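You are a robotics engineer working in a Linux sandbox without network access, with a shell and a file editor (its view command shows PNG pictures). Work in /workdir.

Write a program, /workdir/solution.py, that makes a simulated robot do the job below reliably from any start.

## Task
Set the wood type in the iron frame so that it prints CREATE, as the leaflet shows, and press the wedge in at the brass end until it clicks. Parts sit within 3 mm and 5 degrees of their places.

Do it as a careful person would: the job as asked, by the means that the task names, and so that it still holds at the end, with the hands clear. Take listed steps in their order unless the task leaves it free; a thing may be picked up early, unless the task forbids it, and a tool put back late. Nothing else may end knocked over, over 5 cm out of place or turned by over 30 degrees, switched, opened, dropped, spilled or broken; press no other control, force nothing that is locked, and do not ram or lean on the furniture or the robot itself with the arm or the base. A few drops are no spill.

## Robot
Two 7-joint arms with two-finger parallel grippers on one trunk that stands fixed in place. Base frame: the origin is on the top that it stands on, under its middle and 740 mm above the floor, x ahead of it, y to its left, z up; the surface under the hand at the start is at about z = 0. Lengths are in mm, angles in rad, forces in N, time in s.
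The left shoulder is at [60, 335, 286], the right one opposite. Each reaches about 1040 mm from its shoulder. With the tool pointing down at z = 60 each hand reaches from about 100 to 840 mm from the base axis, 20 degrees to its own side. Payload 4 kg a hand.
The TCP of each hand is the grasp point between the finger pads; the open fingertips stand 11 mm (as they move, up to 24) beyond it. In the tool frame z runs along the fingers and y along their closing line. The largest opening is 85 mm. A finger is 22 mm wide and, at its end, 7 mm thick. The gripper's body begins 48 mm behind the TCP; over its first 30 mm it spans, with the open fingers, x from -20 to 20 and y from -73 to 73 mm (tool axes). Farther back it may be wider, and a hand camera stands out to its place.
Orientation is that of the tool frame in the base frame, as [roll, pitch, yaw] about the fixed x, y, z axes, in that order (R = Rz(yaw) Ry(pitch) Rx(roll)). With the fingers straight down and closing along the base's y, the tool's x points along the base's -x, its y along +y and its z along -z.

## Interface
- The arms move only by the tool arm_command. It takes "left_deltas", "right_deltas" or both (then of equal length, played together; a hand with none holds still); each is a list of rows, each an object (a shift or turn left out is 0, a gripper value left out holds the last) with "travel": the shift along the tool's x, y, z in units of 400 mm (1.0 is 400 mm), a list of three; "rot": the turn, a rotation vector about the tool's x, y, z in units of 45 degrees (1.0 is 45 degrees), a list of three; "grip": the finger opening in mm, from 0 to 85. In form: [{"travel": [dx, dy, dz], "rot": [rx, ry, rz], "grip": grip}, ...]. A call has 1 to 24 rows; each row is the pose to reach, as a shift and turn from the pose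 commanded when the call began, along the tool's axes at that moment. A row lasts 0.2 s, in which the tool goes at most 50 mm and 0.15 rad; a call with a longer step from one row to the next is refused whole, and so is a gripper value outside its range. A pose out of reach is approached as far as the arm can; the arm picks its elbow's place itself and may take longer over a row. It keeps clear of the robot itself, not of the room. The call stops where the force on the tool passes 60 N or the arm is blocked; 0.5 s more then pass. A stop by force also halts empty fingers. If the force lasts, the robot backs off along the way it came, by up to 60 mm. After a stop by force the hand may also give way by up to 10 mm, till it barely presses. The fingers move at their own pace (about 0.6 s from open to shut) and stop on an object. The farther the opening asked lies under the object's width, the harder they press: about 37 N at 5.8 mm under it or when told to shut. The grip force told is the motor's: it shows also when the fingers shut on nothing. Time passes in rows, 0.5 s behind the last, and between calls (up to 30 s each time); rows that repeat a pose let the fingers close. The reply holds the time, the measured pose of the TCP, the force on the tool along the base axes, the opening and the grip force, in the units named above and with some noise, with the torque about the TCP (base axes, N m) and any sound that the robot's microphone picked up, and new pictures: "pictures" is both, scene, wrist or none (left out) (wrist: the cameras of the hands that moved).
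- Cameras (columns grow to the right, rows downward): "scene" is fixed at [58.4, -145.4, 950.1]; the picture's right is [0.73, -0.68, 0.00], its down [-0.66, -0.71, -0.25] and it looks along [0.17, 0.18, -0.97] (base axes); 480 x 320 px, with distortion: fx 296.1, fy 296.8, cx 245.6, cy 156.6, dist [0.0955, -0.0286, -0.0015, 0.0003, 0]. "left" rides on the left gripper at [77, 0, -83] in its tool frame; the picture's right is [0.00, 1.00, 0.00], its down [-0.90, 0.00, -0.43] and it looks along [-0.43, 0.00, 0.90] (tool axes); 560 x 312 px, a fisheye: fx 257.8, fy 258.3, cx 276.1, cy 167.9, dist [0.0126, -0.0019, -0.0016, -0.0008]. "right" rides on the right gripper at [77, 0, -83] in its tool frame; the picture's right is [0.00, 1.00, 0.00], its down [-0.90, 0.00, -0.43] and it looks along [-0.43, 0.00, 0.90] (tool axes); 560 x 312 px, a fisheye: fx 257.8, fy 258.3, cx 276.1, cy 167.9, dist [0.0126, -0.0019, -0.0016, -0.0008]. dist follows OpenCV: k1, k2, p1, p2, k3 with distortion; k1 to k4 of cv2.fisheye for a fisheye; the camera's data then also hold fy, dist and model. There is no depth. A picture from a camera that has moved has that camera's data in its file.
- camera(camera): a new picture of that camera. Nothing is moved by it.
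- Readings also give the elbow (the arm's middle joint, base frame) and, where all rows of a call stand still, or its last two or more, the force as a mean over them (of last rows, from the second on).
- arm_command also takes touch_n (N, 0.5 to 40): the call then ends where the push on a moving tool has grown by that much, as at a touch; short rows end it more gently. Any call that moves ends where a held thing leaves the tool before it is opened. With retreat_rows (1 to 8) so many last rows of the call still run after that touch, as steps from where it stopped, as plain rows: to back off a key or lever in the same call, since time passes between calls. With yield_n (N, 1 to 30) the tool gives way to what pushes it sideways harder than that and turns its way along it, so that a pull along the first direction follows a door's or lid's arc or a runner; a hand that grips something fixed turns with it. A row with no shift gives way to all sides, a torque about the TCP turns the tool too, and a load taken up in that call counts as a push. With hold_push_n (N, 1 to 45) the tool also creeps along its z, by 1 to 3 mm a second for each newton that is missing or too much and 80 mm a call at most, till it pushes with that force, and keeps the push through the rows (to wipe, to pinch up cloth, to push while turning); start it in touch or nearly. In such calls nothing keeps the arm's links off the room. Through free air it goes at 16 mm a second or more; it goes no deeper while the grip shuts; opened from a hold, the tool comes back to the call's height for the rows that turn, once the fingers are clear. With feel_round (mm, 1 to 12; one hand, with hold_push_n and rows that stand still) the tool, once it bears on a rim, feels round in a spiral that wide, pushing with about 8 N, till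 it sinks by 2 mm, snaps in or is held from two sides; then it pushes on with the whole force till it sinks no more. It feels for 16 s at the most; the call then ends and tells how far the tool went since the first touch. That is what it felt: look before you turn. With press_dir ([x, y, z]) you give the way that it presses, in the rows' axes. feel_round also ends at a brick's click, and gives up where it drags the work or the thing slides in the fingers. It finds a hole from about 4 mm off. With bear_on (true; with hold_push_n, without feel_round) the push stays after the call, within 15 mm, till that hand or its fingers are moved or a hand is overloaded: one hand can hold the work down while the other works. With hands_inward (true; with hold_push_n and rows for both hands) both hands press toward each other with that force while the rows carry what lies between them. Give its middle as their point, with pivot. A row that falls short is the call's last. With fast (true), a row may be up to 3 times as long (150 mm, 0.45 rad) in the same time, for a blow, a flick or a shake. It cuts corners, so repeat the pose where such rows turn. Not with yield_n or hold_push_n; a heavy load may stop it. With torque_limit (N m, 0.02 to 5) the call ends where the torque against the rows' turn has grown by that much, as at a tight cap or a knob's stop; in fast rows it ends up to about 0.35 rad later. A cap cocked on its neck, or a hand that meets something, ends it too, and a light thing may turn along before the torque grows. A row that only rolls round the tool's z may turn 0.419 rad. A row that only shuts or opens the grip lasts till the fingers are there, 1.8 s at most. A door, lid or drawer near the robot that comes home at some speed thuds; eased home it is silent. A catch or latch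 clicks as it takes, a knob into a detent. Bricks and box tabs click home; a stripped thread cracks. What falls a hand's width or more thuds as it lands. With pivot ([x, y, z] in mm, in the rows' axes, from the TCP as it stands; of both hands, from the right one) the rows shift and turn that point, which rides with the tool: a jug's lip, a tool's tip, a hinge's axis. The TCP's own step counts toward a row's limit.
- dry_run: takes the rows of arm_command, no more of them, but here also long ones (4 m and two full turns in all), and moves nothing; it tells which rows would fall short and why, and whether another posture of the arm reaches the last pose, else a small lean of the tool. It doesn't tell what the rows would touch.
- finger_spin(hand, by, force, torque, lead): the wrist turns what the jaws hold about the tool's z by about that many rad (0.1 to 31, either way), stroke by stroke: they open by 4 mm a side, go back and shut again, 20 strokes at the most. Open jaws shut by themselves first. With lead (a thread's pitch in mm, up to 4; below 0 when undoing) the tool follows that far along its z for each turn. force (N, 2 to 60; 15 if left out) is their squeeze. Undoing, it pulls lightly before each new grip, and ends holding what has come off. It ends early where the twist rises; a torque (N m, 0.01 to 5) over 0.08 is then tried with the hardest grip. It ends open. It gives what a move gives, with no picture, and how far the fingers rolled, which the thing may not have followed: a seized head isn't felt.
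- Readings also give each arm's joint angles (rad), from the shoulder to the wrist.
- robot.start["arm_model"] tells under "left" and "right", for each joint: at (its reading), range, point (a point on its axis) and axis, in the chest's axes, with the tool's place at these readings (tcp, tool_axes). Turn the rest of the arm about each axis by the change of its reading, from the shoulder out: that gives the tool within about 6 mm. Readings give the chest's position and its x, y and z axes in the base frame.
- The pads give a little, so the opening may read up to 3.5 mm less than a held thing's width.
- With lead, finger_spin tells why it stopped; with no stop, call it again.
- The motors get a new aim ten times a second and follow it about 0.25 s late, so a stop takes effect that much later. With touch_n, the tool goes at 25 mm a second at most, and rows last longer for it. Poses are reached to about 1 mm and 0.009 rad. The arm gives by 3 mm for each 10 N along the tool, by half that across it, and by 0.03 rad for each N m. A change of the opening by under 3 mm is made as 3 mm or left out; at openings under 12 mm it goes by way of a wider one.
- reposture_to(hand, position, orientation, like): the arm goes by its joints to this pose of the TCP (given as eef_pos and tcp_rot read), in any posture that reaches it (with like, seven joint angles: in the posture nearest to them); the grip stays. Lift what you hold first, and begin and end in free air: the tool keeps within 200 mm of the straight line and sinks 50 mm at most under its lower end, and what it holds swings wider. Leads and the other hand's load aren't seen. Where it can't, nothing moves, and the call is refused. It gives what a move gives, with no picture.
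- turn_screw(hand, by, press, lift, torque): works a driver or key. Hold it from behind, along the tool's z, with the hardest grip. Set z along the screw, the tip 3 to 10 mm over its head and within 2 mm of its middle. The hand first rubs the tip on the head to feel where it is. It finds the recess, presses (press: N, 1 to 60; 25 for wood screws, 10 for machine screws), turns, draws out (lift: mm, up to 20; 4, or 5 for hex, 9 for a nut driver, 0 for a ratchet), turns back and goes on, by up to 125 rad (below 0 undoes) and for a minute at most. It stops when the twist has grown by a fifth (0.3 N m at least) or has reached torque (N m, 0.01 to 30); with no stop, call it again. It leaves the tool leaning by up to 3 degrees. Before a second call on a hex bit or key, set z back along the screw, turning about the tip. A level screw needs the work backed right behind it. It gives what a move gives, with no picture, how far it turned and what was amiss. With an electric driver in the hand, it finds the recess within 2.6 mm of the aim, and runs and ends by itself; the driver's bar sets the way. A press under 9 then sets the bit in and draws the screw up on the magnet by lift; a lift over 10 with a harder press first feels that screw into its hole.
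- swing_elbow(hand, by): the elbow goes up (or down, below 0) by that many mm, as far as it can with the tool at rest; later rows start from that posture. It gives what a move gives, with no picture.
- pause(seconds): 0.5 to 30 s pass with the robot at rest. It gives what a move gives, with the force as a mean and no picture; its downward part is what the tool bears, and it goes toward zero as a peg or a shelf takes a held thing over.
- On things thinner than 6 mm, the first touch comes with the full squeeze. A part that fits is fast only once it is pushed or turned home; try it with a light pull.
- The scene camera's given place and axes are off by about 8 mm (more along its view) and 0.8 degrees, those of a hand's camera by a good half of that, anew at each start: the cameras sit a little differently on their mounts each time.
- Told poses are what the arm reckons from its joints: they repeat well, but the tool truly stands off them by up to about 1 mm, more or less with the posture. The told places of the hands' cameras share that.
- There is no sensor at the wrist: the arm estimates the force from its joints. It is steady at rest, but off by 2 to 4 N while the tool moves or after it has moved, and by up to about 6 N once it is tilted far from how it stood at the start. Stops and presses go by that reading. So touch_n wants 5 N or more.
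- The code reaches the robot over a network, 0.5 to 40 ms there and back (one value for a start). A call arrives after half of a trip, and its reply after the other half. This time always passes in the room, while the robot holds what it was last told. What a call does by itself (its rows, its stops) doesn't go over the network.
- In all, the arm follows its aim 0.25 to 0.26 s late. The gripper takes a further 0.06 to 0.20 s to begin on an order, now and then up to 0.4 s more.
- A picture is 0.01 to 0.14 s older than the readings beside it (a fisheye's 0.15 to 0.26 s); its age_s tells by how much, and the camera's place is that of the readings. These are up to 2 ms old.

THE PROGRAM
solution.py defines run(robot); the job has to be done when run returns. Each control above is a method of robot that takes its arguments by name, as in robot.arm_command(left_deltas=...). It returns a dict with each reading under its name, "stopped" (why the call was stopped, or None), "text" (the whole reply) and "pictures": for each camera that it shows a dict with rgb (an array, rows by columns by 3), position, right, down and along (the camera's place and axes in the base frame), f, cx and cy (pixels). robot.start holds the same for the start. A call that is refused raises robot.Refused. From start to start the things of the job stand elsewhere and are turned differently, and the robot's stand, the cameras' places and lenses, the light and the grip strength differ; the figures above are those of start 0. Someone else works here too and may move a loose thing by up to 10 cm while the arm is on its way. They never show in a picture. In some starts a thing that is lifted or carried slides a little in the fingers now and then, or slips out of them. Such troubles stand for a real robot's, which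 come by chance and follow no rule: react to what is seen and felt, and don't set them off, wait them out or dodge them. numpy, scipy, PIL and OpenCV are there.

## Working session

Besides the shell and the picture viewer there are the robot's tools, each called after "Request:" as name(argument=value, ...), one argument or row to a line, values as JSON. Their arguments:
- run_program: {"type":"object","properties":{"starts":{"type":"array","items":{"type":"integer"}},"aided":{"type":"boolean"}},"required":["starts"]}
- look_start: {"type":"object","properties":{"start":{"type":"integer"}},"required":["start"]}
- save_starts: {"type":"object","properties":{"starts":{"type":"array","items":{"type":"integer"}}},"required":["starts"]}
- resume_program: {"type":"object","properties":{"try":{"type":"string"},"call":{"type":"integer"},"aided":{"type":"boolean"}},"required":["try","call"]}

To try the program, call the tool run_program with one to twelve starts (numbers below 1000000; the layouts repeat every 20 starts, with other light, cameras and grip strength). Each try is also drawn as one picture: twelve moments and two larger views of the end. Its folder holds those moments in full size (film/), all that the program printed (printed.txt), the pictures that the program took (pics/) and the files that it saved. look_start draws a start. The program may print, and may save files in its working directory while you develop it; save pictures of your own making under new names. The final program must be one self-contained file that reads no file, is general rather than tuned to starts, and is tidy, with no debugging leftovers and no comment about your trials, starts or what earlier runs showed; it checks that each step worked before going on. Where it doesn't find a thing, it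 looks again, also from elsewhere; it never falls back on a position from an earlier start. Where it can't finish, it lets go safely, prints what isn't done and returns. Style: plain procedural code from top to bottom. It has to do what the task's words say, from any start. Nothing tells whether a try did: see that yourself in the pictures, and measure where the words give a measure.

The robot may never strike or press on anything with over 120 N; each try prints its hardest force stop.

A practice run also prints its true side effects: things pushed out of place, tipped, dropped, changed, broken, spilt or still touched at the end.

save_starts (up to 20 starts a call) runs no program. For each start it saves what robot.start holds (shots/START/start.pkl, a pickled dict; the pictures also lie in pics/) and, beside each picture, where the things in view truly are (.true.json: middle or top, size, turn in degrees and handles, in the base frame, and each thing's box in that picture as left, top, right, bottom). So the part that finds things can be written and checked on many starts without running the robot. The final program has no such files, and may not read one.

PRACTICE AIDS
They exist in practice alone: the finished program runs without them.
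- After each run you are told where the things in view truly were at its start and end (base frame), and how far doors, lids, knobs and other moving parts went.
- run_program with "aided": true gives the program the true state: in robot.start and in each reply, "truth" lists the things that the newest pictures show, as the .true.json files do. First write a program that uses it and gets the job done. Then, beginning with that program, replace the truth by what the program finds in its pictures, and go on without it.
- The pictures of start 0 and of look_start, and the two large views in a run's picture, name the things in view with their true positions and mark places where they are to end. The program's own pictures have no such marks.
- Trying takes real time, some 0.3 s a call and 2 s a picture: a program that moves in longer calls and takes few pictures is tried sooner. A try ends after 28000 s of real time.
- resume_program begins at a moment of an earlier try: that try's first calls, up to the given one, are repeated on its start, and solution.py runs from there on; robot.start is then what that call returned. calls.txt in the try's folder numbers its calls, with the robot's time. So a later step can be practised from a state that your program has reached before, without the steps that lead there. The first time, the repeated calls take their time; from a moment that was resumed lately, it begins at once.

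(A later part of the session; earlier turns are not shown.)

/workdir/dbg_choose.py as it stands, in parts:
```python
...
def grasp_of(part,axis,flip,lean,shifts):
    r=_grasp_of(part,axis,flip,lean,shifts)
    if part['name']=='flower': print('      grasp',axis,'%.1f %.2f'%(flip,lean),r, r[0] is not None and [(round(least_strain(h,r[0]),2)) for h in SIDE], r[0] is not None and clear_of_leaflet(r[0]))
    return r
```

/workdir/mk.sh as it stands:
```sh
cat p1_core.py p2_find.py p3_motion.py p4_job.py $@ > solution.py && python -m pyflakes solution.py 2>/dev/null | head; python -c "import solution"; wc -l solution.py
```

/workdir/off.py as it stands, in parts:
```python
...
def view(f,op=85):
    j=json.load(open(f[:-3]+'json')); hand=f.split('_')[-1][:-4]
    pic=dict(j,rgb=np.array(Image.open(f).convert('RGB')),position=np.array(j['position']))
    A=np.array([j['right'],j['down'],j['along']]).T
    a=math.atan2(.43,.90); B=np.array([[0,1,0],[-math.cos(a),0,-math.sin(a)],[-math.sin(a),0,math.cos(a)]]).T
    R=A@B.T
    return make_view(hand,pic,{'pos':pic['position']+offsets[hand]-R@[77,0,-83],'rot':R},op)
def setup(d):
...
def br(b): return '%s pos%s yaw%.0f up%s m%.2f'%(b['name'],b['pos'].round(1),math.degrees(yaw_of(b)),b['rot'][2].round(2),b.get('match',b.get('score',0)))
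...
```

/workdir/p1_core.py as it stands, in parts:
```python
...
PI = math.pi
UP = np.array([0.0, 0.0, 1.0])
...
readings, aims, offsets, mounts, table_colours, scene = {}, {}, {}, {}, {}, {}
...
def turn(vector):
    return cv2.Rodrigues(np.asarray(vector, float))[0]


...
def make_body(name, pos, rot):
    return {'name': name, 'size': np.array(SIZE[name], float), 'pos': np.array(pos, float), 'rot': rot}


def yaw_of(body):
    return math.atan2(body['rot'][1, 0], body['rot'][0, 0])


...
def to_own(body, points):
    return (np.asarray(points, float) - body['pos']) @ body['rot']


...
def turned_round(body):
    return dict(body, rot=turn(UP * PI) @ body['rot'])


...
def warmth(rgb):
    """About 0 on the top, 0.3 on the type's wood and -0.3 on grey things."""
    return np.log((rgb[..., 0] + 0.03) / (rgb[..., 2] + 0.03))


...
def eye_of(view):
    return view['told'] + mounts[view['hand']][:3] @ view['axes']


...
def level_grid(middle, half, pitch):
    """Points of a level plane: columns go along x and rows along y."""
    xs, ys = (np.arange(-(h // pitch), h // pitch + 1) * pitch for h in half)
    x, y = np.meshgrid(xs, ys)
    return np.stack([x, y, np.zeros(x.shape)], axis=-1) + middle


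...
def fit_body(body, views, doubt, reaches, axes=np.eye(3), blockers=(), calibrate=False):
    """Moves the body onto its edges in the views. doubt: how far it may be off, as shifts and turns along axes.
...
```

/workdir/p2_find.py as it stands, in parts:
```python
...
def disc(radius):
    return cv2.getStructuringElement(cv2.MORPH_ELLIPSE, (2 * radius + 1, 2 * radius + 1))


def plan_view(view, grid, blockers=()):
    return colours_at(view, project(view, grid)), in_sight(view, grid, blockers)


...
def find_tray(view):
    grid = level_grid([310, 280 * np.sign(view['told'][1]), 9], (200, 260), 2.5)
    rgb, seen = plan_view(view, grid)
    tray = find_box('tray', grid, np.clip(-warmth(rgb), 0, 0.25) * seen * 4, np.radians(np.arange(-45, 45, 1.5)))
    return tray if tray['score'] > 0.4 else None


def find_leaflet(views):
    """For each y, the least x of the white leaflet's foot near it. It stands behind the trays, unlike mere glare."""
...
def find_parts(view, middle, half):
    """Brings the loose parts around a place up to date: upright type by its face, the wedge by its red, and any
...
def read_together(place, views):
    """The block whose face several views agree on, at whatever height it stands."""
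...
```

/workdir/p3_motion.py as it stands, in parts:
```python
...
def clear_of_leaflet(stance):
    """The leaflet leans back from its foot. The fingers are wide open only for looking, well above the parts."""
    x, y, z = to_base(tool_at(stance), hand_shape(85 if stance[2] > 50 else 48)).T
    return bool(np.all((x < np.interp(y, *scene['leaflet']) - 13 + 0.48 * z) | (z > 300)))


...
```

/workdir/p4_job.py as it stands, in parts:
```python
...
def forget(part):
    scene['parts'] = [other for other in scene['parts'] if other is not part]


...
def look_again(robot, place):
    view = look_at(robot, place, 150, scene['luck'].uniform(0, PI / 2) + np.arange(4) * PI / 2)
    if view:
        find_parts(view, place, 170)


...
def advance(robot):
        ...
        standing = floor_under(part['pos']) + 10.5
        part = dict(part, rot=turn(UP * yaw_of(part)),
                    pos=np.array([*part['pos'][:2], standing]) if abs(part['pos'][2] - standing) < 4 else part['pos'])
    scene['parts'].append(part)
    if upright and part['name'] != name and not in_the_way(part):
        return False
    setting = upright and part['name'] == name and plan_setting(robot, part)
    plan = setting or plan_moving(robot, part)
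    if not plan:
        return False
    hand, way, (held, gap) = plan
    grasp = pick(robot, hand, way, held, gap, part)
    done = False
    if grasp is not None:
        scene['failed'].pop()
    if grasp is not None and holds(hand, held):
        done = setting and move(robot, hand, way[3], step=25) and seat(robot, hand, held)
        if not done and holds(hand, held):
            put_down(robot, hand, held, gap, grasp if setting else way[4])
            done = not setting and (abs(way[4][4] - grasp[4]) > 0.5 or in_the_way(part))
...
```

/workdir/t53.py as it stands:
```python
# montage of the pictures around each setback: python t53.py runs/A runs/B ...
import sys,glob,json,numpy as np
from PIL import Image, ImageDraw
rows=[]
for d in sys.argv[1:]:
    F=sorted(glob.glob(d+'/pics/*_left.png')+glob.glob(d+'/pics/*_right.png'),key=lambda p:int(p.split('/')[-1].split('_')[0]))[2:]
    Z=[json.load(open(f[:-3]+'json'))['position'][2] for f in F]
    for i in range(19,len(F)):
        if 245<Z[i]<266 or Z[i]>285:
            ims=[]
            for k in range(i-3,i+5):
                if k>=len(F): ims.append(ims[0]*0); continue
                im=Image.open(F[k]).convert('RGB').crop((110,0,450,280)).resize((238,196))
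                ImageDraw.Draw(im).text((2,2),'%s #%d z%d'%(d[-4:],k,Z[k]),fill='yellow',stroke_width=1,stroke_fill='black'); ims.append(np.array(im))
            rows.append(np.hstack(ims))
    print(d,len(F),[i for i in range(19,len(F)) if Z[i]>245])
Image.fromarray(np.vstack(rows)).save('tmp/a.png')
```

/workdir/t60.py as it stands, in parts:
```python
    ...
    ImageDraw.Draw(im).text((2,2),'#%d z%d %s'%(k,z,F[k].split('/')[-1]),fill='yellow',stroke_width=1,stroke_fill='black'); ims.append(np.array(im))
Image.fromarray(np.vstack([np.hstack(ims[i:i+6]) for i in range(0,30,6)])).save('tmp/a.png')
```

```bash
cd /workdir && cat > t70.py <<'EOF'
from off import *
F=setup('runs/051_start61027')
V=[view(f) for f in F[:2]]; scene['trays']=[find_tray(v) for v in V]; scene['leaflet']=find_leaflet(V)
print(br(scene['frame']),[br(t) for t in scene['trays']],offsets, np.interp(np.arange(-400,601,50),*scene['leaflet']))
v=view(F[37]); P=find_parts(v,np.array([352,330,0]),170); print([br(p) for p in P])
place=[p for p in P if p['name']=='flower'][0]['pos']
for a in (39,43,47,52):
    vs=[view(F[i]) for i in range(a,a+4)]
    r=read_together(place,vs); print(a,'read',r and br(r))
    if r:
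        f=fit_body(r,vs,[1.5,1.5,2,.15,.15,.05],[5,3,2]); print('   fit',br(f),f['rot'][2,2],f['score'])
        scene['parts']=[]
        f=dict(f,rot=turn(UP*yaw_of(f)),pos=np.array([*f['pos'][:2],16.5]))
        for fl in (0,PI):
            g,gap=grasp_of(f,1,fl,0,[-3.5]); print('   grasp',g,gap,g is not None and clear_of_leaflet(g))
        place=f['pos']
EOF
python t70.py
```

```text
frame pos[372.8 107.6   9. ] yaw-20 up[0. 0. 1.] m0.91 ['tray pos[335.  320.    5.5] yaw7 up[0. 0. 1.] m0.73', 'tray pos[ 352.5 -215.     5.5] yaw-3 up[0. 0. 1.] m0.76'] {'left': array([0., 0., 0.]), 'right': array([ 0.59, -0.57,  0.  ])} [750. 750. 750. 528. 526. 522. 522. 522. 522. 522. 522. 522. 522. 522. 570. 732. 734. 734. 734. 734. 750.]
['K pos[268.4 385.8  16.5] yaw-90 up[0. 0. 1.] m0.92', 'stray pos[432.8 383.4  16.5] yaw0 up[0. 0. 1.] m0.00', 'flower pos[415.8 377.3  16.5] yaw-65 up[0. 0. 1.] m0.94']
39 read flower pos[415.1 377.5  16.5] yaw115 up[0. 0. 1.] m0.94
   fit flower pos[415.4 377.4  17.1] yaw115 up[-0. -0.  1.] m0.89 0.9999932510785573 0.940596878528595
   grasp [416.86 374.27  14.    -4.27   0.  ] 48.0 True
   grasp [416.86 374.27  14.    -1.13   0.  ] 48.0 True
43 read flower pos[415.3 377.7  16.5] yaw115 up[0. 0. 1.] m0.94
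   fit flower pos[415.3 377.6  17. ] yaw115 up[ 0.   -0.01  1.  ] m0.90 0.9999864558288718 0.9427863359451294
   grasp [416.75 374.4   14.    -4.27   0.  ] 48.0 True
   grasp [416.75 374.4   14.    -1.13   0.  ] 48.0 True
47 read flower pos[415.3 377.6  16.5] yaw115 up[0. 0. 1.] m0.94
   fit flower pos[415.3 377.6  17.1] yaw115 up[0. 0. 1.] m0.90 0.9999976050156512 0.9375063180923462
   grasp [416.75 374.45  14.    -4.27   0.  ] 48.0 True
   grasp [416.75 374.45  14.    -1.13   0.  ] 48.0 True
52 read flower pos[415.3 377.6  16.5] yaw115 up[0. 0. 1.] m0.95
   fit flower pos[415.1 377.5  17.2] yaw115 up[0.   0.01 1.  ] m0.92 0.9999866263805954 0.9518197774887085
   grasp [416.64 374.34  14.    -4.27   0.  ] 48.0 True
   grasp [416.64 374.34  14.    -1.13   0.  ] 48.0 True
```

```bash
cd /workdir && cat > t71.py <<'EOF'
from off import *
F=setup('runs/051_start61027')
V=[view(f) for f in F[:2]]; scene['trays']=[find_tray(v) for v in V]; scene['leaflet']=find_leaflet(V)
v=view(F[37]); middle=np.array([352,330,0]); half=170
P=find_parts(v,middle,half)
f=[p for p in P if p['name']=='flower'][0]; forget(f)
print('with phantom',[grasp_of(b,1,0,l,[-3.5])[0] for b in (f,turned_round(f)) for l in (0,.12,-.12)])
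grid,eye=level_grid([*middle[:2],20],(half,half),1.5),eye_of(v); frame=scene['frame']
rgb,seen=plan_view(v,grid)
behind=grid+(grid-eye)*8/(eye[2]-20)
off_grey=np.min([(np.abs(to_own(box,behind))-box['size']/2)[...,:2].max(axis=-1) for box in (frame,*scene['trays'])],axis=0)
warm=warmth(rgb)
odd=seen&((warm>np.where(off_grey<-7,-.14,.12))|((off_grey>16)&(warm<-.14)))
o2=cv2.morphologyEx(np.uint8(odd),cv2.MORPH_CLOSE,disc(3))*seen
o3=cv2.morphologyEx(o2,cv2.MORPH_OPEN,disc(4))
ims=[np.clip(rgb*table_colours['left'],0,255).astype(np.uint8)]+[np.repeat(np.uint8(m)[...,None]*255,3,-1) for m in (odd,o2,o3)]
Image.fromarray(np.hstack(ims)).resize((227*8,227*2),0).save('tmp/a.png')
orig=S.read_block
def rb(view,place,*a,**k):
    r=orig(view,place,*a,**k); print('read at',place,br(r)); return r
S.read_block=rb; scene['parts']=[]
find_parts(v,middle,half)
EOF
python t71.py
```

```text
with phantom [None, None, None, None, None, None]
read at [267.37 386.8   16.5 ] K pos[268.4 385.8  16.5] yaw-90 up[0. 0. 1.] m0.92
read at [432.77 383.44  16.5 ] flower pos[415.5 377.2  16.5] yaw155 up[0. 0. 1.] m0.74
read at [405.42 373.53  16.5 ] flower pos[415.8 377.3  16.5] yaw-65 up[0. 0. 1.] m0.94
```

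View /workdir/tmp/a.png

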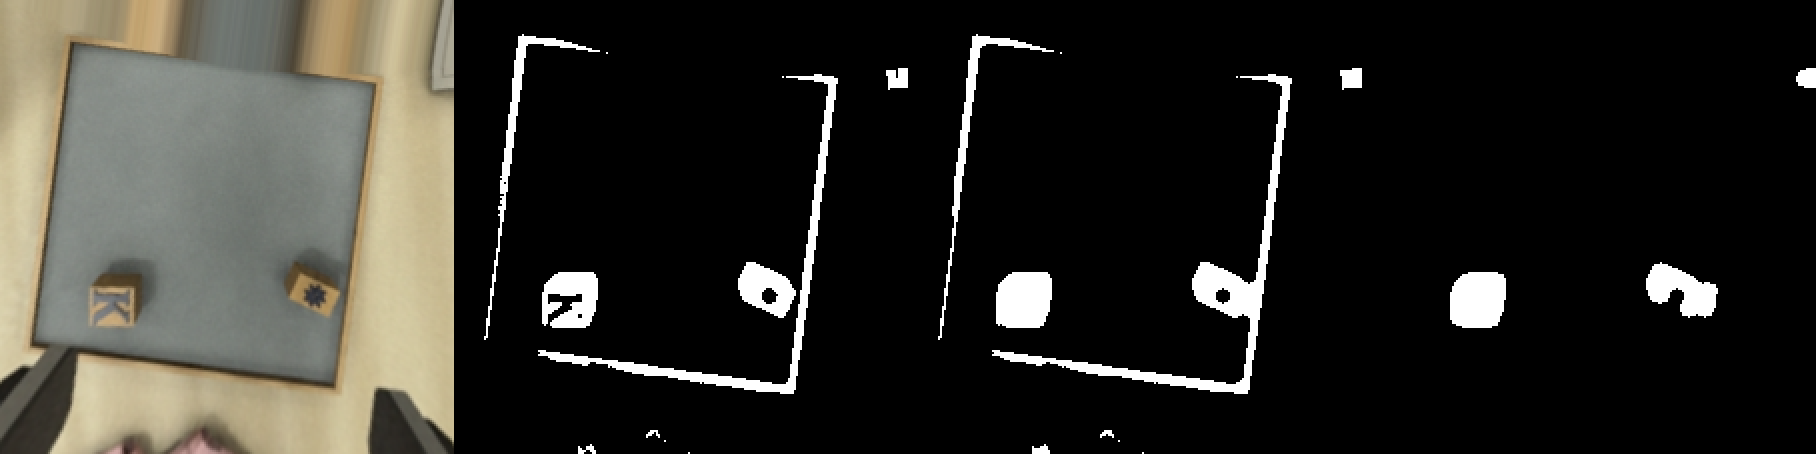

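```bash
cd /workdir && python - <<'EOF'
s=open('p4_job.py').read()
old="""    if not plan:
        return False
"""
new="""    if not plan:
        look_again(robot, part['pos'])
        return False
"""
assert s.count(old)==1
open('p4_job.py','w').write(s.replace(old,new))
EOF
sh mk.sh && diff bak/final_v5.py solution.py; cp solution.py bak/final_v6.py
```

```text
1338 solution.py
1240a1241
>         look_again(robot, part['pos'])
```

Request:
run_program(
  starts=[61027],
)

```text
start 61027: the program ran to its end; ended at 505 s after 404 calls; force stops 0; side effects: none; picture: runs/054_start61027/film.png
truly, at the start (base frame, mm): iron type frame middle [372.0, 108.0, 9.0], turned -20.0 degrees; letter c block middle [295.0, -143.0, 17.0], turned -87.0 degrees; letter r block middle [362.0, 258.0, 17.0], turned -92.0 degrees; letter e block middle [271.0, 317.0, 17.0], turned 8.0 degrees; letter a block middle [283.0, 246.0, 17.0], turned -78.0 degrees; letter t block middle [373.0, -148.0, 17.0], turned 79.0 degrees; letter e block middle [294.0, -215.0, 17.0], turned -105.0 degrees; flower block middle [352.0, 330.0, 17.0], turned -67.0 degrees; red wedge middle [372.0, -220.0, 16.0], turned -85.0 degrees; wedge tray middle [352.0, -215.0, 6.0], turned -93.0 degrees; word stamp leaflet middle [612.0, 17.0, 133.0], turned -89.0 degrees; letter n block middle [289.0, -285.0, 17.0], turned -84.0 degrees; letter tray middle [333.0, 325.0, 6.0], turned -82.0 degrees; letter k block middle [268.0, 387.0, 17.0], turned -89.0 degrees
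truly, at the end (base frame, mm): iron type frame middle [372.0, 108.0, 9.0], turned -20.0 degrees; letter c block middle [446.0, 81.0, 20.0], turned -20.0 degrees; letter r block middle [422.0, 90.0, 20.0], turned -20.0 degrees; letter e block middle [331.0, 124.0, 20.0], turned -20.0 degrees; letter a block middle [377.0, 107.0, 20.0], turned -20.0 degrees; letter t block middle [353.0, 115.0, 20.0], turned -20.0 degrees; letter e block middle [400.0, 98.0, 20.0], turned -20.0 degrees; flower block middle [311.0, 131.0, 20.0], turned -20.0 degrees; red wedge middle [294.0, 137.0, 19.0], turned 159.0 degrees; letter k block middle [268.0, 387.0, 17.0], turned -89.0 degrees; pink t-shirt middle [315.0, 607.0, 22.0], its own corners (two of the hem, then the upper outer ends) [[338.0, 556.0, 3.0], [309.0, 611.0, 2.0], [377.0, 639.0, 1.0], [200.0, 563.0, 2.0]], the middle of its top edge [280.0, 652.0, 2.0], 22% lying open; letter tray middle [333.0, 325.0, 6.0], turned -82.0 degrees
CREATE is set and the wedge has clicked.
```

```bash
cd /workdir && python t53.py runs/054_start61027; cat > dbg_phantom.py <<'EOF'


_advance=advance
def advance(robot):
    if not scene.get('injected'):
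        scene['injected']=True
        scene['parts'].append(make_body('stray',[432.8,383.4,16.5],np.eye(3)))
    return _advance(robot)
EOF
sh mk.sh shim.py dbg_phantom.py
```

```text
runs/054_start61027 54 [19]
1419 solution.py
```

Request:
resume_program(
  try="051_start61027",
  call=298,
  aided=true,
)

```text
start 61027: the program ran to its end; ended at 640 s after 257 calls; force stops 0; side effects: none; picture: runs/055_start61027/film.png
truly, at the start (base frame, mm): iron type frame middle [372.0, 108.0, 9.0], turned -20.0 degrees; letter c block middle [295.0, -143.0, 17.0], turned -87.0 degrees; letter r block middle [362.0, 258.0, 17.0], turned -92.0 degrees; letter e block middle [271.0, 317.0, 17.0], turned 8.0 degrees; letter a block middle [283.0, 246.0, 17.0], turned -78.0 degrees; letter t block middle [373.0, -148.0, 17.0], turned 79.0 degrees; letter e block middle [294.0, -215.0, 17.0], turned -105.0 degrees; flower block middle [352.0, 330.0, 17.0], turned -67.0 degrees; red wedge middle [372.0, -220.0, 16.0], turned -85.0 degrees; wedge tray middle [352.0, -215.0, 6.0], turned -93.0 degrees; word stamp leaflet middle [612.0, 17.0, 133.0], turned -89.0 degrees; letter n block middle [289.0, -285.0, 17.0], turned -84.0 degrees; letter tray middle [333.0, 325.0, 6.0], turned -82.0 degrees; letter k block middle [268.0, 387.0, 17.0], turned -89.0 degrees
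truly, at the end (base frame, mm): iron type frame middle [372.0, 109.0, 9.0], turned -20.0 degrees; letter c block middle [446.0, 82.0, 20.0], turned -20.0 degrees; letter r block middle [422.0, 90.0, 20.0], turned -20.0 degrees; letter e block middle [331.0, 124.0, 20.0], turned -20.0 degrees; letter a block middle [377.0, 107.0, 20.0], turned -20.0 degrees; letter t block middle [353.0, 116.0, 20.0], turned -20.0 degrees; letter e block middle [400.0, 98.0, 20.0], turned -20.0 degrees; flower block middle [311.0, 131.0, 20.0], turned -20.0 degrees; red wedge middle [294.0, 137.0, 19.0], turned 159.0 degrees; letter k block middle [268.0, 387.0, 17.0], turned -89.0 degrees; pink t-shirt middle [315.0, 607.0, 22.0], its own corners (two of the hem, then the upper outer ends) [[338.0, 556.0, 3.0], [309.0, 611.0, 2.0], [377.0, 639.0, 1.0], [200.0, 563.0, 2.0]], the middle of its top edge [280.0, 652.0, 2.0], 22% lying open; letter tray middle [333.0, 325.0, 6.0], turned -82.0 degrees
.2
    swing park right True [-0.3  0.2 -0.   1.3  0.   1.6  1.6]
  find_parts flower(414.3 376.4 16.5 115° s0.94)
  advance False
STEP #140 flower pic 19 setbacks 1
    swing l [242.9, 268.0, 660.1] -> [240.0, 287.1, 663.9] [0.2 0.1 0. ]
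    swing l [239.2, 282.0, 662.9] -> [233.0, 322.2, 669.2] [0.2 0.1 0. ]
  examine flower(414.9 377.5 16.0 -65° m0.91 s0.96)
     truth flower block [415.0, 378.0, 17.0] -65.0 tilt 0
    swing l [247.1, 271.1, 658.0] -> [244.0, 291.9, 661.8] [0.2 0.  0.1]
  plan_setting left [413.4 380.7  14.    2.    0. ] -> [308.9 130.5  16.    2.8  -0. ] gap 48
     fit pick flower [-0.8 -0. ] 0.6° m0.91
  pick [413.5 380.5  14.    2.    0. ]
     fit seat flower [-0.7 -1.3] 0.0° m0.79
     fit seat frame [-0.  -0.1] -0.1° m0.97
  seat True
     fit check_line frame [-0.2  0.1] 0.0° m0.80
  line C-1 R+0 E-1 A-1 T-1 E-1 f-1
  advance True
STEP #188 wedge pic 26 setbacks 0
    swing l [243.9, 297.0, 663.0] -> [229.9, 280.0, 667.1] [-0.1  0.   0. ]
    swing reposture left None [ 0.8  0.4  0.   1.2  0.   1.5 -0.3] [-0.3  0.2  0.   1.3 -0.   1.6  1.6] 6.2
    swing park left True [-0.3  0.2  0.   1.3 -0.   1.6  1.6]
    swing r [246.0, -356.9, 662.1] -> [235.1, -328.1, 669.0] [-0.3  0.   0. ]
  examine wedge(372.5 -221.6 15.7 96° m0.72)
     truth red wedge [372.0, -220.0, 16.0] -85.0 tilt 0
  plan_setting right [ 373.1 -228.1   14.    -1.5    0. ] -> [289.9 137.5  16.   -3.5  -0. ] gap 47
     fit pick wedge [ 0.9 -0.4] 0.1° m0.91
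  pick [ 373.5 -227.2   14.    -1.5    0. ]
     fit seat wedge [ 1.8 -0.3] 0.0° m0.71
     fit seat frame [ 0. -0.] 0.0° m0.97
  seat True
    swing r [110.2, -43.0, 589.0] -> [124.0, -51.0, 593.9] [0.1 0.2 0.2]
     fit check_line frame [ 0.1 -0.1] 0.1° m0.84
  line C-0 R+0 E-0 A-1 T-1 E-1 f-1 w+0
  advance True
    >#245 press_wedge r None snap [290.2, 138.1, 52.8] [-1.9, -7.6, 24.9] 25
    SHORT #246 rise right [291.  137.1  70.   -0.3  -0. ] [290.4 137.   57.1  -0.3  -0. ] [ 0.9  0.8 -0.4  1.5  0.4  0.9  1.4] [254.9, -107.1, 583.9]
  press_wedge True
    swing r [252.9, -112.1, 589.9] -> [238.0, -106.2, 594.0] [-0.2  0.  -0.6]
     fit check_line frame [0.2 0.2] -0.1° m0.86
  line C-0 R+0 E-0 A-0 T-1 E-1 f-1 w+0
    swing reposture right None [ 0.9  0.4  0.1  1.3 -0.1  1.5  0.3] [-0.3  0.2  0.   1.3 -0.   1.6  1.6] 4.4
    swing park right True [-0.3  0.2  0.   1.3 -0.   1.6  1.6]
CREATE is set and the wedge has clicked.
pictures 34 cpu 16 widest elbow {'left': 417.0, 'right': 362.1}
..........
```

```bash
cd /workdir && sh mk.sh && cmp solution.py bak/final_v6.py && grep -v "swing" runs/055_start61027/printed.txt | cut -c1-200 | head -70
```

```text
1338 solution.py
  locate_frame True
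  calibrate frame(373.1 107.3 9.0 -20° m0.90 s0.59)
  calibrate frame(372.3 108.2 9.0 -20° m0.89 s0.59)
     fit check_line frame [-0.1 -0.1] 0.1° m0.84
  line C-0 R-0 E+0 A-0 T-1 E-1
  find_parts K(268.5 384.8 16.5 -90° s0.92) flower(415.8 376.7 16.5 115° s0.93)
  find_parts N(289.5 -285.8 16.5 -85° s0.88) wedge(372.9 -222.6 16.5 -84°)
STEP #103 flower pic 18 setbacks 0
  plan_setting None
    dry: r row 9, 10, 15, 16 (row 9: joint 4 at its end (1 is at the shoulder); short by 65.0 mm and 0.209 rad; another p
    dry: r row 9, 10, 15, 16, 17, 18 (row 9: joint 4 at its end (1 is at the shoulder); short by 66.0 mm and 0.122 rad; a
    dry: r row 9, 10, 15, 16 (row 9: joint 4 at its end (1 is at the shoulder); short by 65.0 mm and 0.209 rad; another p
    dry: r row 9, 10, 15, 16 (row 9: joint 4 at its end (1 is at the shoulder); short by 65.0 mm and 0.209 rad; another p
    dry: r row 9, 10, 15, 16, 17, 18, 19 (row 9: joint 4 at its end (1 is at the shoulder); short by 66.0 mm and 0.122 ra
    dry: r row 9, 10, 15, 16 (row 9: joint 4 at its end (1 is at the shoulder); short by 65.0 mm and 0.209 rad; another p
    dry: r row 9, 10, 15, 16 (row 9: joint 4 at its end (1 is at the shoulder); short by 65.0 mm and 0.209 rad; another p
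    dry: r row 9, 10, 15, 16, 19 (row 9: joint 4 at its end (1 is at the shoulder); short by 66.0 mm and 0.122 rad; no cl
    dry: r row 9, 10, 15, 16 (row 9: joint 4 at its end (1 is at the shoulder); short by 65.0 mm and 0.209 rad; another p
    dry: r row 9, 10, 15, 16, 17, 18 (row 9: joint 4 at its end (1 is at the shoulder); short by 66.0 mm and 0.122 rad; a
    dry: r row 9, 10, 15, 16, 17 (row 9: joint 4 at its end (1 is at the shoulder); short by 66.0 mm and 0.122 rad; anoth
    dry: r row 9, 10, 15 (row 9: joint 4 at its end (1 is at the shoulder); short by 65.0 mm and 0.209 rad; another postu
    dry: r row 9, 10, 15, 16 (row 9: joint 4 at its end (1 is at the shoulder); short by 65.0 mm and 0.209 rad; another p
    dry: r row 9, 10, 15, 16 (row 9: joint 4 at its end (1 is at the shoulder); short by 66.0 mm and 0.122 rad; another p
    dry: r row 9, 10, 15, 16, 17, 18, 19, 20 (row 9: joint 4 at its end (1 is at the shoulder); short by 65.0 mm and 0.20
    dry: r row 9, 10, 15, 16 (row 9: joint 4 at its end (1 is at the shoulder); short by 66.0 mm and 0.122 rad; another p
    dry: r row 9, 10, 15, 16 (row 9: joint 4 at its end (1 is at the shoulder); short by 65.0 mm and 0.209 rad; another p
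    dry: r row 9, 10, 15, 16 (row 9: joint 4 at its end (1 is at the shoulder); short by 65.0 mm and 0.209 rad; another p
    dry: r row 9, 10, 15, 16, 17 (row 9: joint 4 at its end (1 is at the shoulder); short by 65.0 mm and 0.209 rad; anoth
    dry: r row 9, 10, 15 (row 9: joint 4 at its end (1 is at the shoulder); short by 66.0 mm and 0.122 rad; another postu
    dry: r row 9, 10, 15, 16, 17 (row 9: joint 4 at its end (1 is at the shoulder); short by 66.0 mm and 0.122 rad; anoth
    dry: r row 9, 10, 15, 16, 17 (row 9: joint 4 at its end (1 is at the shoulder); short by 65.0 mm and 0.209 rad; anoth
    dry: r row 9, 10, 15, 16, 17, 18 (row 9: joint 4 at its end (1 is at the shoulder); short by 65.0 mm and 0.209 rad; a
    dry: r row 9, 10, 15, 16, 17, 18 (row 9: joint 4 at its end (1 is at the shoulder); short by 65.0 mm and 0.209 rad; a
    dry: r row 9, 10, 15, 16 (row 9: joint 4 at its end (1 is at the shoulder); short by 66.0 mm and 0.122 rad; another p
    dry: r row 9, 10, 15, 16 (row 9: joint 4 at its end (1 is at the shoulder); short by 66.0 mm and 0.122 rad; another p
    dry: r row 9, 10, 15, 16, 17 (row 9: joint 4 at its end (1 is at the shoulder); short by 66.0 mm and 0.122 rad; anoth
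    dry: r row 9, 10, 15, 16, 17, 18, 19 (row 9: joint 4 at its end (1 is at the shoulder); short by 65.0 mm and 0.209 ra
    dry: r row 9, 10, 15, 16 (row 9: joint 4 at its end (1 is at the shoulder); short by 65.0 mm and 0.209 rad; another p
    dry: r row 9, 10, 15, 16, 17, 18, 19, 20, 21, 23 (row 9: joint 4 at its end (1 is at the shoulder); short by 65.0 mm 
  plan_moving None
  find_parts flower(414.3 376.4 16.5 115° s0.94)
  advance False
STEP #140 flower pic 19 setbacks 1
  examine flower(414.9 377.5 16.0 -65° m0.91 s0.96)
     truth flower block [415.0, 378.0, 17.0] -65.0 tilt 0
  plan_setting left [413.4 380.7  14.    2.    0. ] -> [308.9 130.5  16.    2.8  -0. ] gap 48
     fit pick flower [-0.8 -0. ] 0.6° m0.91
  pick [413.5 380.5  14.    2.    0. ]
     fit seat flower [-0.7 -1.3] 0.0° m0.79
     fit seat frame [-0.  -0.1] -0.1° m0.97
  seat True
     fit check_line frame [-0.2  0.1] 0.0° m0.80
  line C-1 R+0 E-1 A-1 T-1 E-1 f-1
  advance True
STEP #188 wedge pic 26 setbacks 0
  examine wedge(372.5 -221.6 15.7 96° m0.72)
     truth red wedge [372.0, -220.0, 16.0] -85.0 tilt 0
  plan_setting right [ 373.1 -228.1   14.    -1.5    0. ] -> [289.9 137.5  16.   -3.5  -0. ] gap 47
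     fit pick wedge [ 0.9 -0.4] 0.1° m0.91
  pick [ 373.5 -227.2   14.    -1.5    0. ]
     fit seat wedge [ 1.8 -0.3] 0.0° m0.71
     fit seat frame [ 0. -0.] 0.0° m0.97
  seat True
     fit check_line frame [ 0.1 -0.1] 0.1° m0.84
  line C-0 R+0 E-0 A-1 T-1 E-1 f-1 w+0
  advance True
    >#245 press_wedge r None snap [290.2, 138.1, 52.8] [-1.9, -7.6, 24.9] 25
    SHORT #246 rise right [291.  137.1  70.   -0.3  -0. ] [290.4 137.   57.1  -0.3  -0. ] [ 0.9  0.8 -0.4  1.5  0.4  0.9  1.4] [254.9, -107.1, 583.9]
  press_wedge True
     fit check_line frame [0.2 0.2] -0.1° m0.86
```

Request:
run_program(
  starts=[74520,74521,74522,74523,74524,74525,74526,74527,74528,74529],
)

```text
start 74520: the program ran to its end; ended at 459 s after 376 calls; force stops 0; side effects: none; picture: runs/056_start74520/film.png
truly, at the start (base frame, mm): iron type frame middle [239.0, -23.0, 9.0], turned -20.0 degrees; letter c block middle [223.0, -156.0, 17.0], turned -87.0 degrees; letter r block middle [320.0, 230.0, 17.0], turned -96.0 degrees; letter e block middle [233.0, 295.0, 17.0], turned 4.0 degrees; letter a block middle [240.0, 223.0, 17.0], turned -82.0 degrees; letter t block middle [301.0, -163.0, 17.0], turned 79.0 degrees; letter e block middle [221.0, -228.0, 17.0], turned -105.0 degrees; flower block middle [315.0, 302.0, 17.0], turned -71.0 degrees; red wedge middle [299.0, -235.0, 16.0], turned -85.0 degrees; word stamp leaflet middle [549.0, -75.0, 133.0], turned -95.0 degrees; wedge tray middle [279.0, -229.0, 6.0], turned -93.0 degrees; letter tray middle [295.0, 299.0, 6.0], turned -86.0 degrees; letter n block middle [215.0, -298.0, 17.0], turned -84.0 degrees; letter k block middle [234.0, 365.0, 17.0], turned -93.0 degrees
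truly, at the end (base frame, mm): iron type frame middle [239.0, -23.0, 9.0], turned -20.0 degrees; letter c block middle [313.0, -50.0, 20.0], turned -20.0 degrees; letter r block middle [289.0, -42.0, 20.0], turned -20.0 degrees; letter e block middle [197.0, -9.0, 20.0], turned -20.0 degrees; letter a block middle [243.0, -25.0, 20.0], turned -20.0 degrees; letter t block middle [219.0, -17.0, 20.0], turned -20.0 degrees; letter e block middle [266.0, -33.0, 20.0], turned -20.0 degrees; flower block middle [177.0, -2.0, 20.0], turned 160.0 degrees; red wedge middle [161.0, 5.0, 19.0], turned 161.0 degrees; pink t-shirt middle [265.0, 557.0, 22.0], its own corners (two of the hem, then the upper outer ends) [[288.0, 507.0, 3.0], [259.0, 561.0, 2.0], [327.0, 590.0, 1.0], [150.0, 513.0, 2.0]], the middle of its top edge [230.0, 602.0, 2.0], 22% lying open
CREATE is set and the wedge has clicked.

start 74521: the program ran to its end; ended at 783 s after 586 calls; force stops 0; side effects: none; picture: runs/056_start74521/film.png
truly, at the start (base frame, mm): iron type frame middle [305.0, 68.0, 9.0], turned -169.0 degrees; letter c block middle [265.0, -168.0, 17.0], turned -86.0 degrees; letter r block middle [356.0, 271.0, 17.0], turned -102.0 degrees; letter e block middle [276.0, 343.0, 17.0], turned -2.0 degrees; letter a block middle [276.0, 271.0, 17.0], turned -88.0 degrees; letter t block middle [343.0, -172.0, 17.0], turned 80.0 degrees; letter e block middle [265.0, -240.0, 17.0], turned -104.0 degrees; flower block middle [358.0, 343.0, 17.0], turned -77.0 degrees; red wedge middle [343.0, -244.0, 16.0], turned -84.0 degrees; word stamp leaflet middle [592.0, 106.0, 133.0], turned -87.0 degrees; letter tray middle [338.0, 341.0, 6.0], turned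 -92.0 degrees; wedge tray middle [323.0, -239.0, 6.0], turned -92.0 degrees; letter k block middle [284.0, 413.0, 17.0], turned -99.0 degrees; letter n block middle [260.0, -309.0, 17.0], turned -83.0 degrees
truly, at the end (base frame, mm): iron type frame middle [305.0, 68.0, 9.0], turned -169.0 degrees; letter c block middle [228.0, 53.0, 20.0], turned -169.0 degrees; letter r block middle [253.0, 58.0, 20.0], turned -169.0 degrees; letter e block middle [348.0, 77.0, 20.0], turned -169.0 degrees; letter a block middle [300.0, 67.0, 20.0], turned -169.0 degrees; letter t block middle [325.0, 72.0, 20.0], turned -169.0 degrees; letter e block middle [276.0, 62.0, 20.0], turned -169.0 degrees; flower block middle [369.0, 81.0, 20.0], turned -169.0 degrees; red wedge middle [386.0, 84.0, 19.0], turned 11.0 degrees; letter k block middle [284.0, 413.0, 17.0], turned -99.0 degrees; letter tray middle [338.0, 341.0, 6.0], turned -92.0 degrees; pink t-shirt middle [315.0, 607.0, 22.0], its own corners (two of the hem, then the upper outer ends) [[338.0, 557.0, 3.0], [309.0, 611.0, 2.0], [377.0, 640.0, 1.0], [200.0, 563.0, 2.0]], the middle of its top edge [280.0, 652.0, 2.0], 22% lying open
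CREATE is set and the wedge has clicked.

start 74522: the program ran to its end; ended at 479 s after 367 calls; force stops 0; side effects: none; picture: runs/056_start74522/film.png
truly, at the start (base frame, mm): iron type frame middle [228.0, 1.0, 9.0], turned 110.0 degrees; letter c block middle [215.0, -226.0, 17.0], turned -77.0 degrees; letter r block middle [293.0, 178.0, 17.0], turned -101.0 degrees; letter e block middle [212.0, 250.0, 17.0], turned -1.0 degrees; letter a block middle [213.0, 178.0, 17.0], turned -87.0 degrees; letter t block middle [293.0, -219.0, 17.0], turned 89.0 degrees; letter e block middle [225.0, -298.0, 17.0], turned -95.0 degrees; flower block middle [294.0, 250.0, 17.0], turned -76.0 degrees; red wedge middle [303.0, -291.0, 16.0], turned -75.0 degrees; word stamp leaflet middle [545.0, -11.0, 133.0], turned -89.0 degrees; wedge tray middle [283.0, -289.0, 6.0], turned -83.0 degrees; letter n block middle [231.0, -367.0, 17.0], turned -74.0 degrees; letter tray middle [274.0, 249.0, 6.0], turned -91.0 degrees; letter k block middle [219.0, 320.0, 17.0], turned -98.0 degrees
truly, at the end (base frame, mm): iron type frame middle [228.0, 1.0, 9.0], turned 110.0 degrees; letter c block middle [202.0, 75.0, 20.0], turned 110.0 degrees; letter r block middle [210.0, 52.0, 20.0], turned 110.0 degrees; letter e block middle [243.0, -40.0, 20.0], turned 110.0 degrees; letter a block middle [226.0, 6.0, 20.0], turned 110.0 degrees; letter t block middle [235.0, -18.0, 20.0], turned 110.0 degrees; letter e block middle [218.0, 29.0, 20.0], turned 110.0 degrees; flower block middle [250.0, -60.0, 20.0], turned -70.0 degrees; red wedge middle [256.0, -77.0, 19.0], turned -70.0 degrees; pink t-shirt middle [265.0, 557.0, 22.0], its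 own corners (two of the hem, then the upper outer ends) [[288.0, 506.0, 3.0], [259.0, 561.0, 2.0], [327.0, 589.0, 1.0], [150.0, 513.0, 2.0]], the middle of its top edge [230.0, 602.0, 2.0], 22% lying open
CREATE is set and the wedge has clicked.

start 74523: the program ran to its end; ended at 533 s after 420 calls; force stops 0; side effects: none; picture: runs/056_start74523/film.png
truly, at the start (base frame, mm): iron type frame middle [288.0, 13.0, 9.0], turned -75.0 degrees; letter c block middle [245.0, -171.0, 17.0], turned -87.0 degrees; letter r block middle [306.0, 208.0, 17.0], turned -102.0 degrees; letter e block middle [227.0, 281.0, 17.0], turned -2.0 degrees; letter a block middle [226.0, 209.0, 17.0], turned -88.0 degrees; letter t block middle [323.0, -176.0, 17.0], turned 79.0 degrees; letter e block middle [244.0, -243.0, 17.0], turned -105.0 degrees; flower block middle [309.0, 280.0, 17.0], turned -77.0 degrees; red wedge middle [322.0, -248.0, 16.0], turned -85.0 degrees; word stamp leaflet middle [564.0, -26.0, 133.0], turned -91.0 degrees; wedge tray middle [302.0, -243.0, 6.0], turned -93.0 degrees; letter tray middle [289.0, 279.0, 6.0], turned -92.0 degrees; letter n block middle [239.0, -313.0, 17.0], turned -84.0 degrees; letter k block middle [236.0, 351.0, 17.0], turned -99.0 degrees
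truly, at the end (base frame, mm): iron type frame middle [387.0, 2.0, 9.0], turned -64.0 degrees; letter c block middle [421.0, -69.0, 20.0], turned -64.0 degrees; letter r block middle [410.0, -46.0, 20.0], turned -64.0 degrees; letter e block middle [368.0, 41.0, 20.0], turned -64.0 degrees; letter a block middle [389.0, -3.0, 20.0], turned -64.0 degrees; letter t block middle [378.0, 20.0, 20.0], turned -64.0 degrees; letter e block middle [400.0, -25.0, 20.0], turned -64.0 degrees; flower block middle [358.0, 60.0, 20.0], turned -64.0 degrees; red wedge middle [351.0, 76.0, 19.0], turned -64.0 degrees; pink t-shirt middle [265.0, 557.0, 22.0], its own corners (two of the hem, then the upper outer ends) [[288.0, 507.0, 3.0], [259.0, 561.0, 2.0], [327.0, 590.0, 1.0], [150.0, 513.0, 2.0]], the middle of its top edge [230.0, 602.0, 2.0], 22% lying open
CREATE is set and the wedge has clicked.

start 74524: the program ran to its end; ended at 445 s after 362 calls; force stops 0; side effects: none; picture: runs/056_start74524/film.png
truly, at the start (base frame, mm): iron type frame middle [278.0, 43.0, 9.0], turned -142.0 degrees; letter c block middle [272.0, -120.0, 17.0], turned -88.0 degrees; letter r block middle [364.0, 211.0, 17.0], turned -95.0 degrees; letter e block middle [276.0, 274.0, 17.0], turned 5.0 degrees; letter a block middle [284.0, 203.0, 17.0], turned -81.0 degrees; letter t block middle [350.0, -128.0, 17.0], turned 78.0 degrees; letter e block middle [268.0, -192.0, 17.0], turned -106.0 degrees; flower block middle [358.0, 283.0, 17.0], turned -70.0 degrees; red wedge middle [346.0, -200.0, 16.0], turned -86.0 degrees; word stamp leaflet middle [605.0, -34.0, 133.0], turned -92.0 degrees; wedge tray middle [326.0, -194.0, 6.0], turned -94.0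 degrees; letter n block middle [261.0, -261.0, 17.0], turned -85.0 degrees; letter tray middle [338.0, 279.0, 6.0], turned -85.0 degrees; letter k block middle [277.0, 345.0, 17.0], turned -92.0 degrees
truly, at the end (base frame, mm): iron type frame middle [278.0, 43.0, 9.0], turned -143.0 degrees; letter c block middle [216.0, -5.0, 20.0], turned -143.0 degrees; letter r block middle [236.0, 10.0, 20.0], turned -143.0 degrees; letter e block middle [313.0, 70.0, 20.0], turned -143.0 degrees; letter a block middle [274.0, 40.0, 20.0], turned -143.0 degrees; letter t block middle [295.0, 56.0, 20.0], turned -143.0 degrees; letter e block middle [255.0, 25.0, 20.0], turned -143.0 degrees; flower block middle [330.0, 82.0, 20.0], turned 37.0 degrees; red wedge middle [344.0, 93.0, 19.0], turned 37.0 degrees; pink t-shirt middle [315.0, 607.0, 22.0], its own corners (two of the hem, then the upper outer ends) [[338.0, 556.0, 3.0], [309.0, 611.0, 2.0], [377.0, 639.0, 1.0], [200.0, 563.0, 2.0]], the middle of its top edge [280.0, 652.0, 2.0], 22% lying open; letter k block middle [277.0, 345.0, 17.0], turned -92.0 degrees
CREATE is set and the wedge has clicked.

start 74525: the program ran to its end; ended at 589 s after 453 calls; force stops 0; side effects: none; picture: runs/056_start74525/film.png
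truly, at the start (base frame, mm): iron type frame middle [307.0, 49.0, 9.0], turned 138.0 degrees; letter c block middle [287.0, -153.0, 17.0], turned -92.0 degrees; letter r block middle [351.0, 277.0, 17.0], turned -106.0 degrees; letter e block middle [277.0, 355.0, 17.0], turned -6.0 degrees; letter a block middle [271.0, 284.0, 17.0], turned -92.0 degrees; letter t block middle [364.0, -166.0, 17.0], turned 74.0 degrees; letter e block middle [279.0, -224.0, 17.0], turned -110.0 degrees; flower block middle [359.0, 349.0, 17.0], turned -81.0 degrees; red wedge middle [356.0, -237.0, 16.0], turned -90.0 degrees; wedge tray middle [337.0, -231.0, 6.0], turned -98.0 degrees; word stamp leaflet middle [611.0, 103.0, 133.0], turned -90.0 degrees; letter n block middle [267.0, -293.0, 17.0], turned -89.0 degrees; letter tray middle [339.0, 349.0, 6.0], turned -96.0 degrees; letter k block middle [291.0, 424.0, 17.0], turned -103.0 degrees
truly, at the end (base frame, mm): iron type frame middle [307.0, 49.0, 9.0], turned 138.0 degrees; letter c block middle [249.0, 101.0, 20.0], turned 138.0 degrees; letter r block middle [267.0, 84.0, 20.0], turned 138.0 degrees; letter e block middle [340.0, 19.0, 20.0], turned 138.0 degrees; letter a block middle [303.0, 52.0, 20.0], turned 138.0 degrees; letter t block middle [323.0, 35.0, 20.0], turned 138.0 degrees; letter e block middle [285.0, 68.0, 20.0], turned 138.0 degrees; flower block middle [356.0, 5.0, 20.0], turned -42.0 degrees; red wedge middle [369.0, -7.0, 19.0], turned -42.0 degrees; letter k block middle [291.0, 424.0, 17.0], turned -103.0 degrees; letter tray middle [339.0, 349.0, 6.0], turned -96.0 degrees; pink t-shirt middle [315.0, 607.0, 22.0], its own corners (two of the hem, then the upper outer ends)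 [[338.0, 557.0, 3.0], [309.0, 611.0, 2.0], [377.0, 640.0, 1.0], [200.0, 563.0, 2.0]], the middle of its top edge [280.0, 652.0, 2.0], 22% lying open
CREATE is set and the wedge has clicked.

start 74526: the program ran to its end; ended at 496 s after 373 calls; force stops 0; side effects: none; picture: runs/056_start74526/film.png
truly, at the start (base frame, mm): iron type frame middle [292.0, 65.0, 9.0], turned 88.0 degrees; letter c block middle [268.0, -176.0, 17.0], turned -82.0 degrees; letter r block middle [360.0, 275.0, 17.0], turned -95.0 degrees; letter e block middle [273.0, 337.0, 17.0], turned 5.0 degrees; letter a block middle [281.0, 266.0, 17.0], turned -81.0 degrees; letter t block middle [346.0, -176.0, 17.0], turned 84.0 degrees; letter e block middle [272.0, -248.0, 17.0], turned -100.0 degrees; flower block middle [354.0, 346.0, 17.0], turned -70.0 degrees; red wedge middle [350.0, -248.0, 16.0], turned -80.0 degrees; wedge tray middle [330.0, -244.0, 6.0], turned -88.0 degrees; word stamp leaflet middle [584.0, 39.0, 133.0], turned -90.0 degrees; letter n block middle [272.0, -318.0, 17.0], turned -79.0 degrees; letter tray middle [334.0, 343.0, 6.0], turned -85.0 degrees; letter k block middle [272.0, 407.0, 17.0], turned -92.0 degrees
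truly, at the end (base frame, mm): iron type frame middle [292.0, 65.0, 9.0], turned 88.0 degrees; letter c block middle [295.0, 143.0, 20.0], turned 88.0 degrees; letter r block middle [294.0, 118.0, 20.0], turned 88.0 degrees; letter e block middle [292.0, 21.0, 20.0], turned 88.0 degrees; letter a block middle [292.0, 70.0, 20.0], turned 88.0 degrees; letter t block middle [292.0, 44.0, 20.0], turned 88.0 degrees; letter e block middle [293.0, 95.0, 20.0], turned 88.0 degrees; flower block middle [291.0, 0.0, 20.0], turned -92.0 degrees; red wedge middle [290.0, -18.0, 19.0], turned -91.0 degrees; letter k block middle [272.0, 407.0, 17.0], turned -92.0 degrees; letter tray middle [334.0, 343.0, 6.0], turned -85.0 degrees; letter n block middle [272.0, -318.0, 17.0], turned -79.0 degrees
CREATE is set and the wedge has clicked.

start 74527: the program ran to its end; ended at 423 s after 353 calls; force stops 0; side effects: none; picture: runs/056_start74527/film.png
truly, at the start (base frame, mm): iron type frame middle [372.0, 109.0, 9.0], turned -20.0 degrees; letter c block middle [295.0, -143.0, 17.0], turned -87.0 degrees; letter r block middle [362.0, 258.0, 17.0], turned -92.0 degrees; letter e block middle [271.0, 317.0, 17.0], turned 8.0 degrees; letter a block middle [282.0, 246.0, 17.0], turned -78.0 degrees; letter t block middle [373.0, -148.0, 17.0], turned 79.0 degrees; letter e block middle [294.0, -215.0, 17.0], turned -105.0 degrees; flower block middle [352.0, 330.0, 17.0], turned -67.0 degrees; red wedge middle [372.0, -220.0, 16.0], turned -85.0 degrees; wedge tray middle [352.0, -215.0, 6.0], turned -93.0 degrees; word stamp leaflet middle [612.0, 18.0, 133.0], turned -89.0 degrees; letter n block middle [289.0, -284.0, 17.0], turned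 -84.0 degrees; letter tray middle [332.0, 325.0, 6.0], turned -82.0 degrees; letter k block middle [268.0, 387.0, 17.0], turned -89.0 degrees
truly, at the end (base frame, mm): iron type frame middle [372.0, 109.0, 9.0], turned -20.0 degrees; letter c block middle [446.0, 82.0, 20.0], turned -20.0 degrees; letter r block middle [422.0, 90.0, 20.0], turned -20.0 degrees; letter e block middle [331.0, 124.0, 20.0], turned -21.0 degrees; letter a block middle [377.0, 107.0, 20.0], turned -20.0 degrees; letter t block middle [353.0, 116.0, 20.0], turned -21.0 degrees; letter e block middle [400.0, 99.0, 20.0], turned -20.0 degrees; flower block middle [311.0, 132.0, 20.0], turned -21.0 degrees; red wedge middle [294.0, 138.0, 19.0], turned 160.0 degrees; letter k block middle [268.0, 387.0, 17.0], turned -89.0 degrees; letter tray middle [332.0, 325.0, 6.0], turned -82.0 degrees
CREATE is set and the wedge has clicked.

start 74528: the program ran to its end; ended at 807 s after 598 calls; force stops 0; side effects: none; picture: runs/056_start74528/film.png
truly, at the start (base frame, mm): iron type frame middle [260.0, 60.0, 9.0], turned 59.0 degrees; letter c block middle [271.0, -182.0, 17.0], turned -76.0 degrees; letter r block middle [359.0, 266.0, 17.0], turned -104.0 degrees; letter e block middle [281.0, 341.0, 17.0], turned -4.0 degrees; letter a block middle [279.0, 269.0, 17.0], turned -90.0 degrees; letter t block middle [348.0, -173.0, 17.0], turned 90.0 degrees; letter e block middle [283.0, -253.0, 17.0], turned -94.0 degrees; flower block middle [363.0, 338.0, 17.0], turned -79.0 degrees; red wedge middle [361.0, -244.0, 16.0], turned -74.0 degrees; letter tray middle [343.0, 337.0, 6.0], turned -94.0 degrees; word stamp leaflet middle [603.0, 26.0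, 133.0], turned -92.0 degrees; wedge tray middle [340.0, -243.0, 6.0], turned -82.0 degrees; letter k block middle [291.0, 411.0, 17.0], turned -101.0 degrees; letter n block middle [291.0, -323.0, 17.0], turned -73.0 degrees
truly, at the end (base frame, mm): iron type frame middle [260.0, 60.0, 9.0], turned 59.0 degrees; letter c block middle [301.0, 127.0, 20.0], turned 59.0 degrees; letter r block middle [288.0, 105.0, 20.0], turned 59.0 degrees; letter e block middle [275.0, 85.0, 20.0], turned 59.0 degrees; letter a block middle [262.0, 64.0, 20.0], turned 59.0 degrees; letter t block middle [249.0, 42.0, 20.0], turned 59.0 degrees; letter e block middle [237.0, 22.0, 20.0], turned 59.0 degrees; flower block middle [226.0, 4.0, 20.0], turned -121.0 degrees; red wedge middle [217.0, -12.0, 19.0], turned -121.0 degrees; letter k block middle [291.0, 411.0, 17.0], turned -101.0 degrees; letter tray middle [343.0, 337.0, 6.0], turned -94.0 degrees; pink t-shirt middle [315.0, 607.0, 22.0], its own corners (two of the hem, then the upper outer ends) [[338.0, 556.0, 3.0], [309.0, 611.0, 2.0], [377.0, 639.0, 1.0], [200.0, 563.0, 2.0]], the middle of its top edge [280.0, 652.0, 2.0], 22% lying open; letter n block middle [291.0, -323.0, 17.0], turned -73.0 degrees
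CREATE is set and the wedge has clicked.

start 74529: the program ran to its end; ended at 462 s after 375 calls; force stops 0; side effects: none; picture: runs/056_start74529/film.png
truly, at the start (base frame, mm): iron type frame middle [253.0, 11.0, 9.0], turned -180.0 degrees; letter c block middle [241.0, -178.0, 17.0], turned -85.0 degrees; letter r block middle [314.0, 231.0, 17.0], turned -97.0 degrees; letter e block middle [229.0, 296.0, 17.0], turned 3.0 degrees; letter a block middle [234.0, 224.0, 17.0], turned -83.0 degrees; letter t block middle [319.0, -182.0, 17.0], turned 81.0 degrees; letter e block middle [241.0, -250.0, 17.0], turned -103.0 degrees; flower block middle [310.0, 303.0, 17.0], turned -72.0 degrees; red wedge middle [319.0, -254.0, 16.0], turned -83.0 degrees; word stamp leaflet middle [546.0, -52.0, 133.0], turned -90.0 degrees; letter tray middle [290.0, 299.0, 6.0], turned -87.0 degrees; wedge tray middle [299.0, -249.0, 6.0], turned -91.0 degrees; letter k block middle [231.0, 366.0, 17.0], turned -94.0 degrees; letter n block middle [238.0, -320.0, 17.0], turned -82.0 degrees
truly, at the end (base frame, mm): iron type frame middle [253.0, 11.0, 9.0], turned -180.0 degrees; letter c block middle [175.0, 11.0, 20.0], turned -180.0 degrees; letter r block middle [200.0, 10.0, 20.0], turned -180.0 degrees; letter e block middle [297.0, 11.0, 20.0], turned -180.0 degrees; letter a block middle [248.0, 11.0, 20.0], turned -180.0 degrees; letter t block middle [274.0, 11.0, 20.0], turned -180.0 degrees; letter e block middle [224.0, 11.0, 20.0], turned -180.0 degrees; flower block middle [318.0, 11.0, 20.0], turned 0.0 degrees; red wedge middle [336.0, 11.0, 19.0], turned 0.0 degrees; pink t-shirt middle [265.0, 557.0, 22.0],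 its own corners (two of the hem, then the upper outer ends) [[288.0, 507.0, 3.0], [259.0, 561.0, 2.0], [327.0, 590.0, 1.0], [150.0, 513.0, 2.0]], the middle of its top edge [230.0, 602.0, 2.0], 22% lying open
CREATE is set and the wedge has clicked.
```

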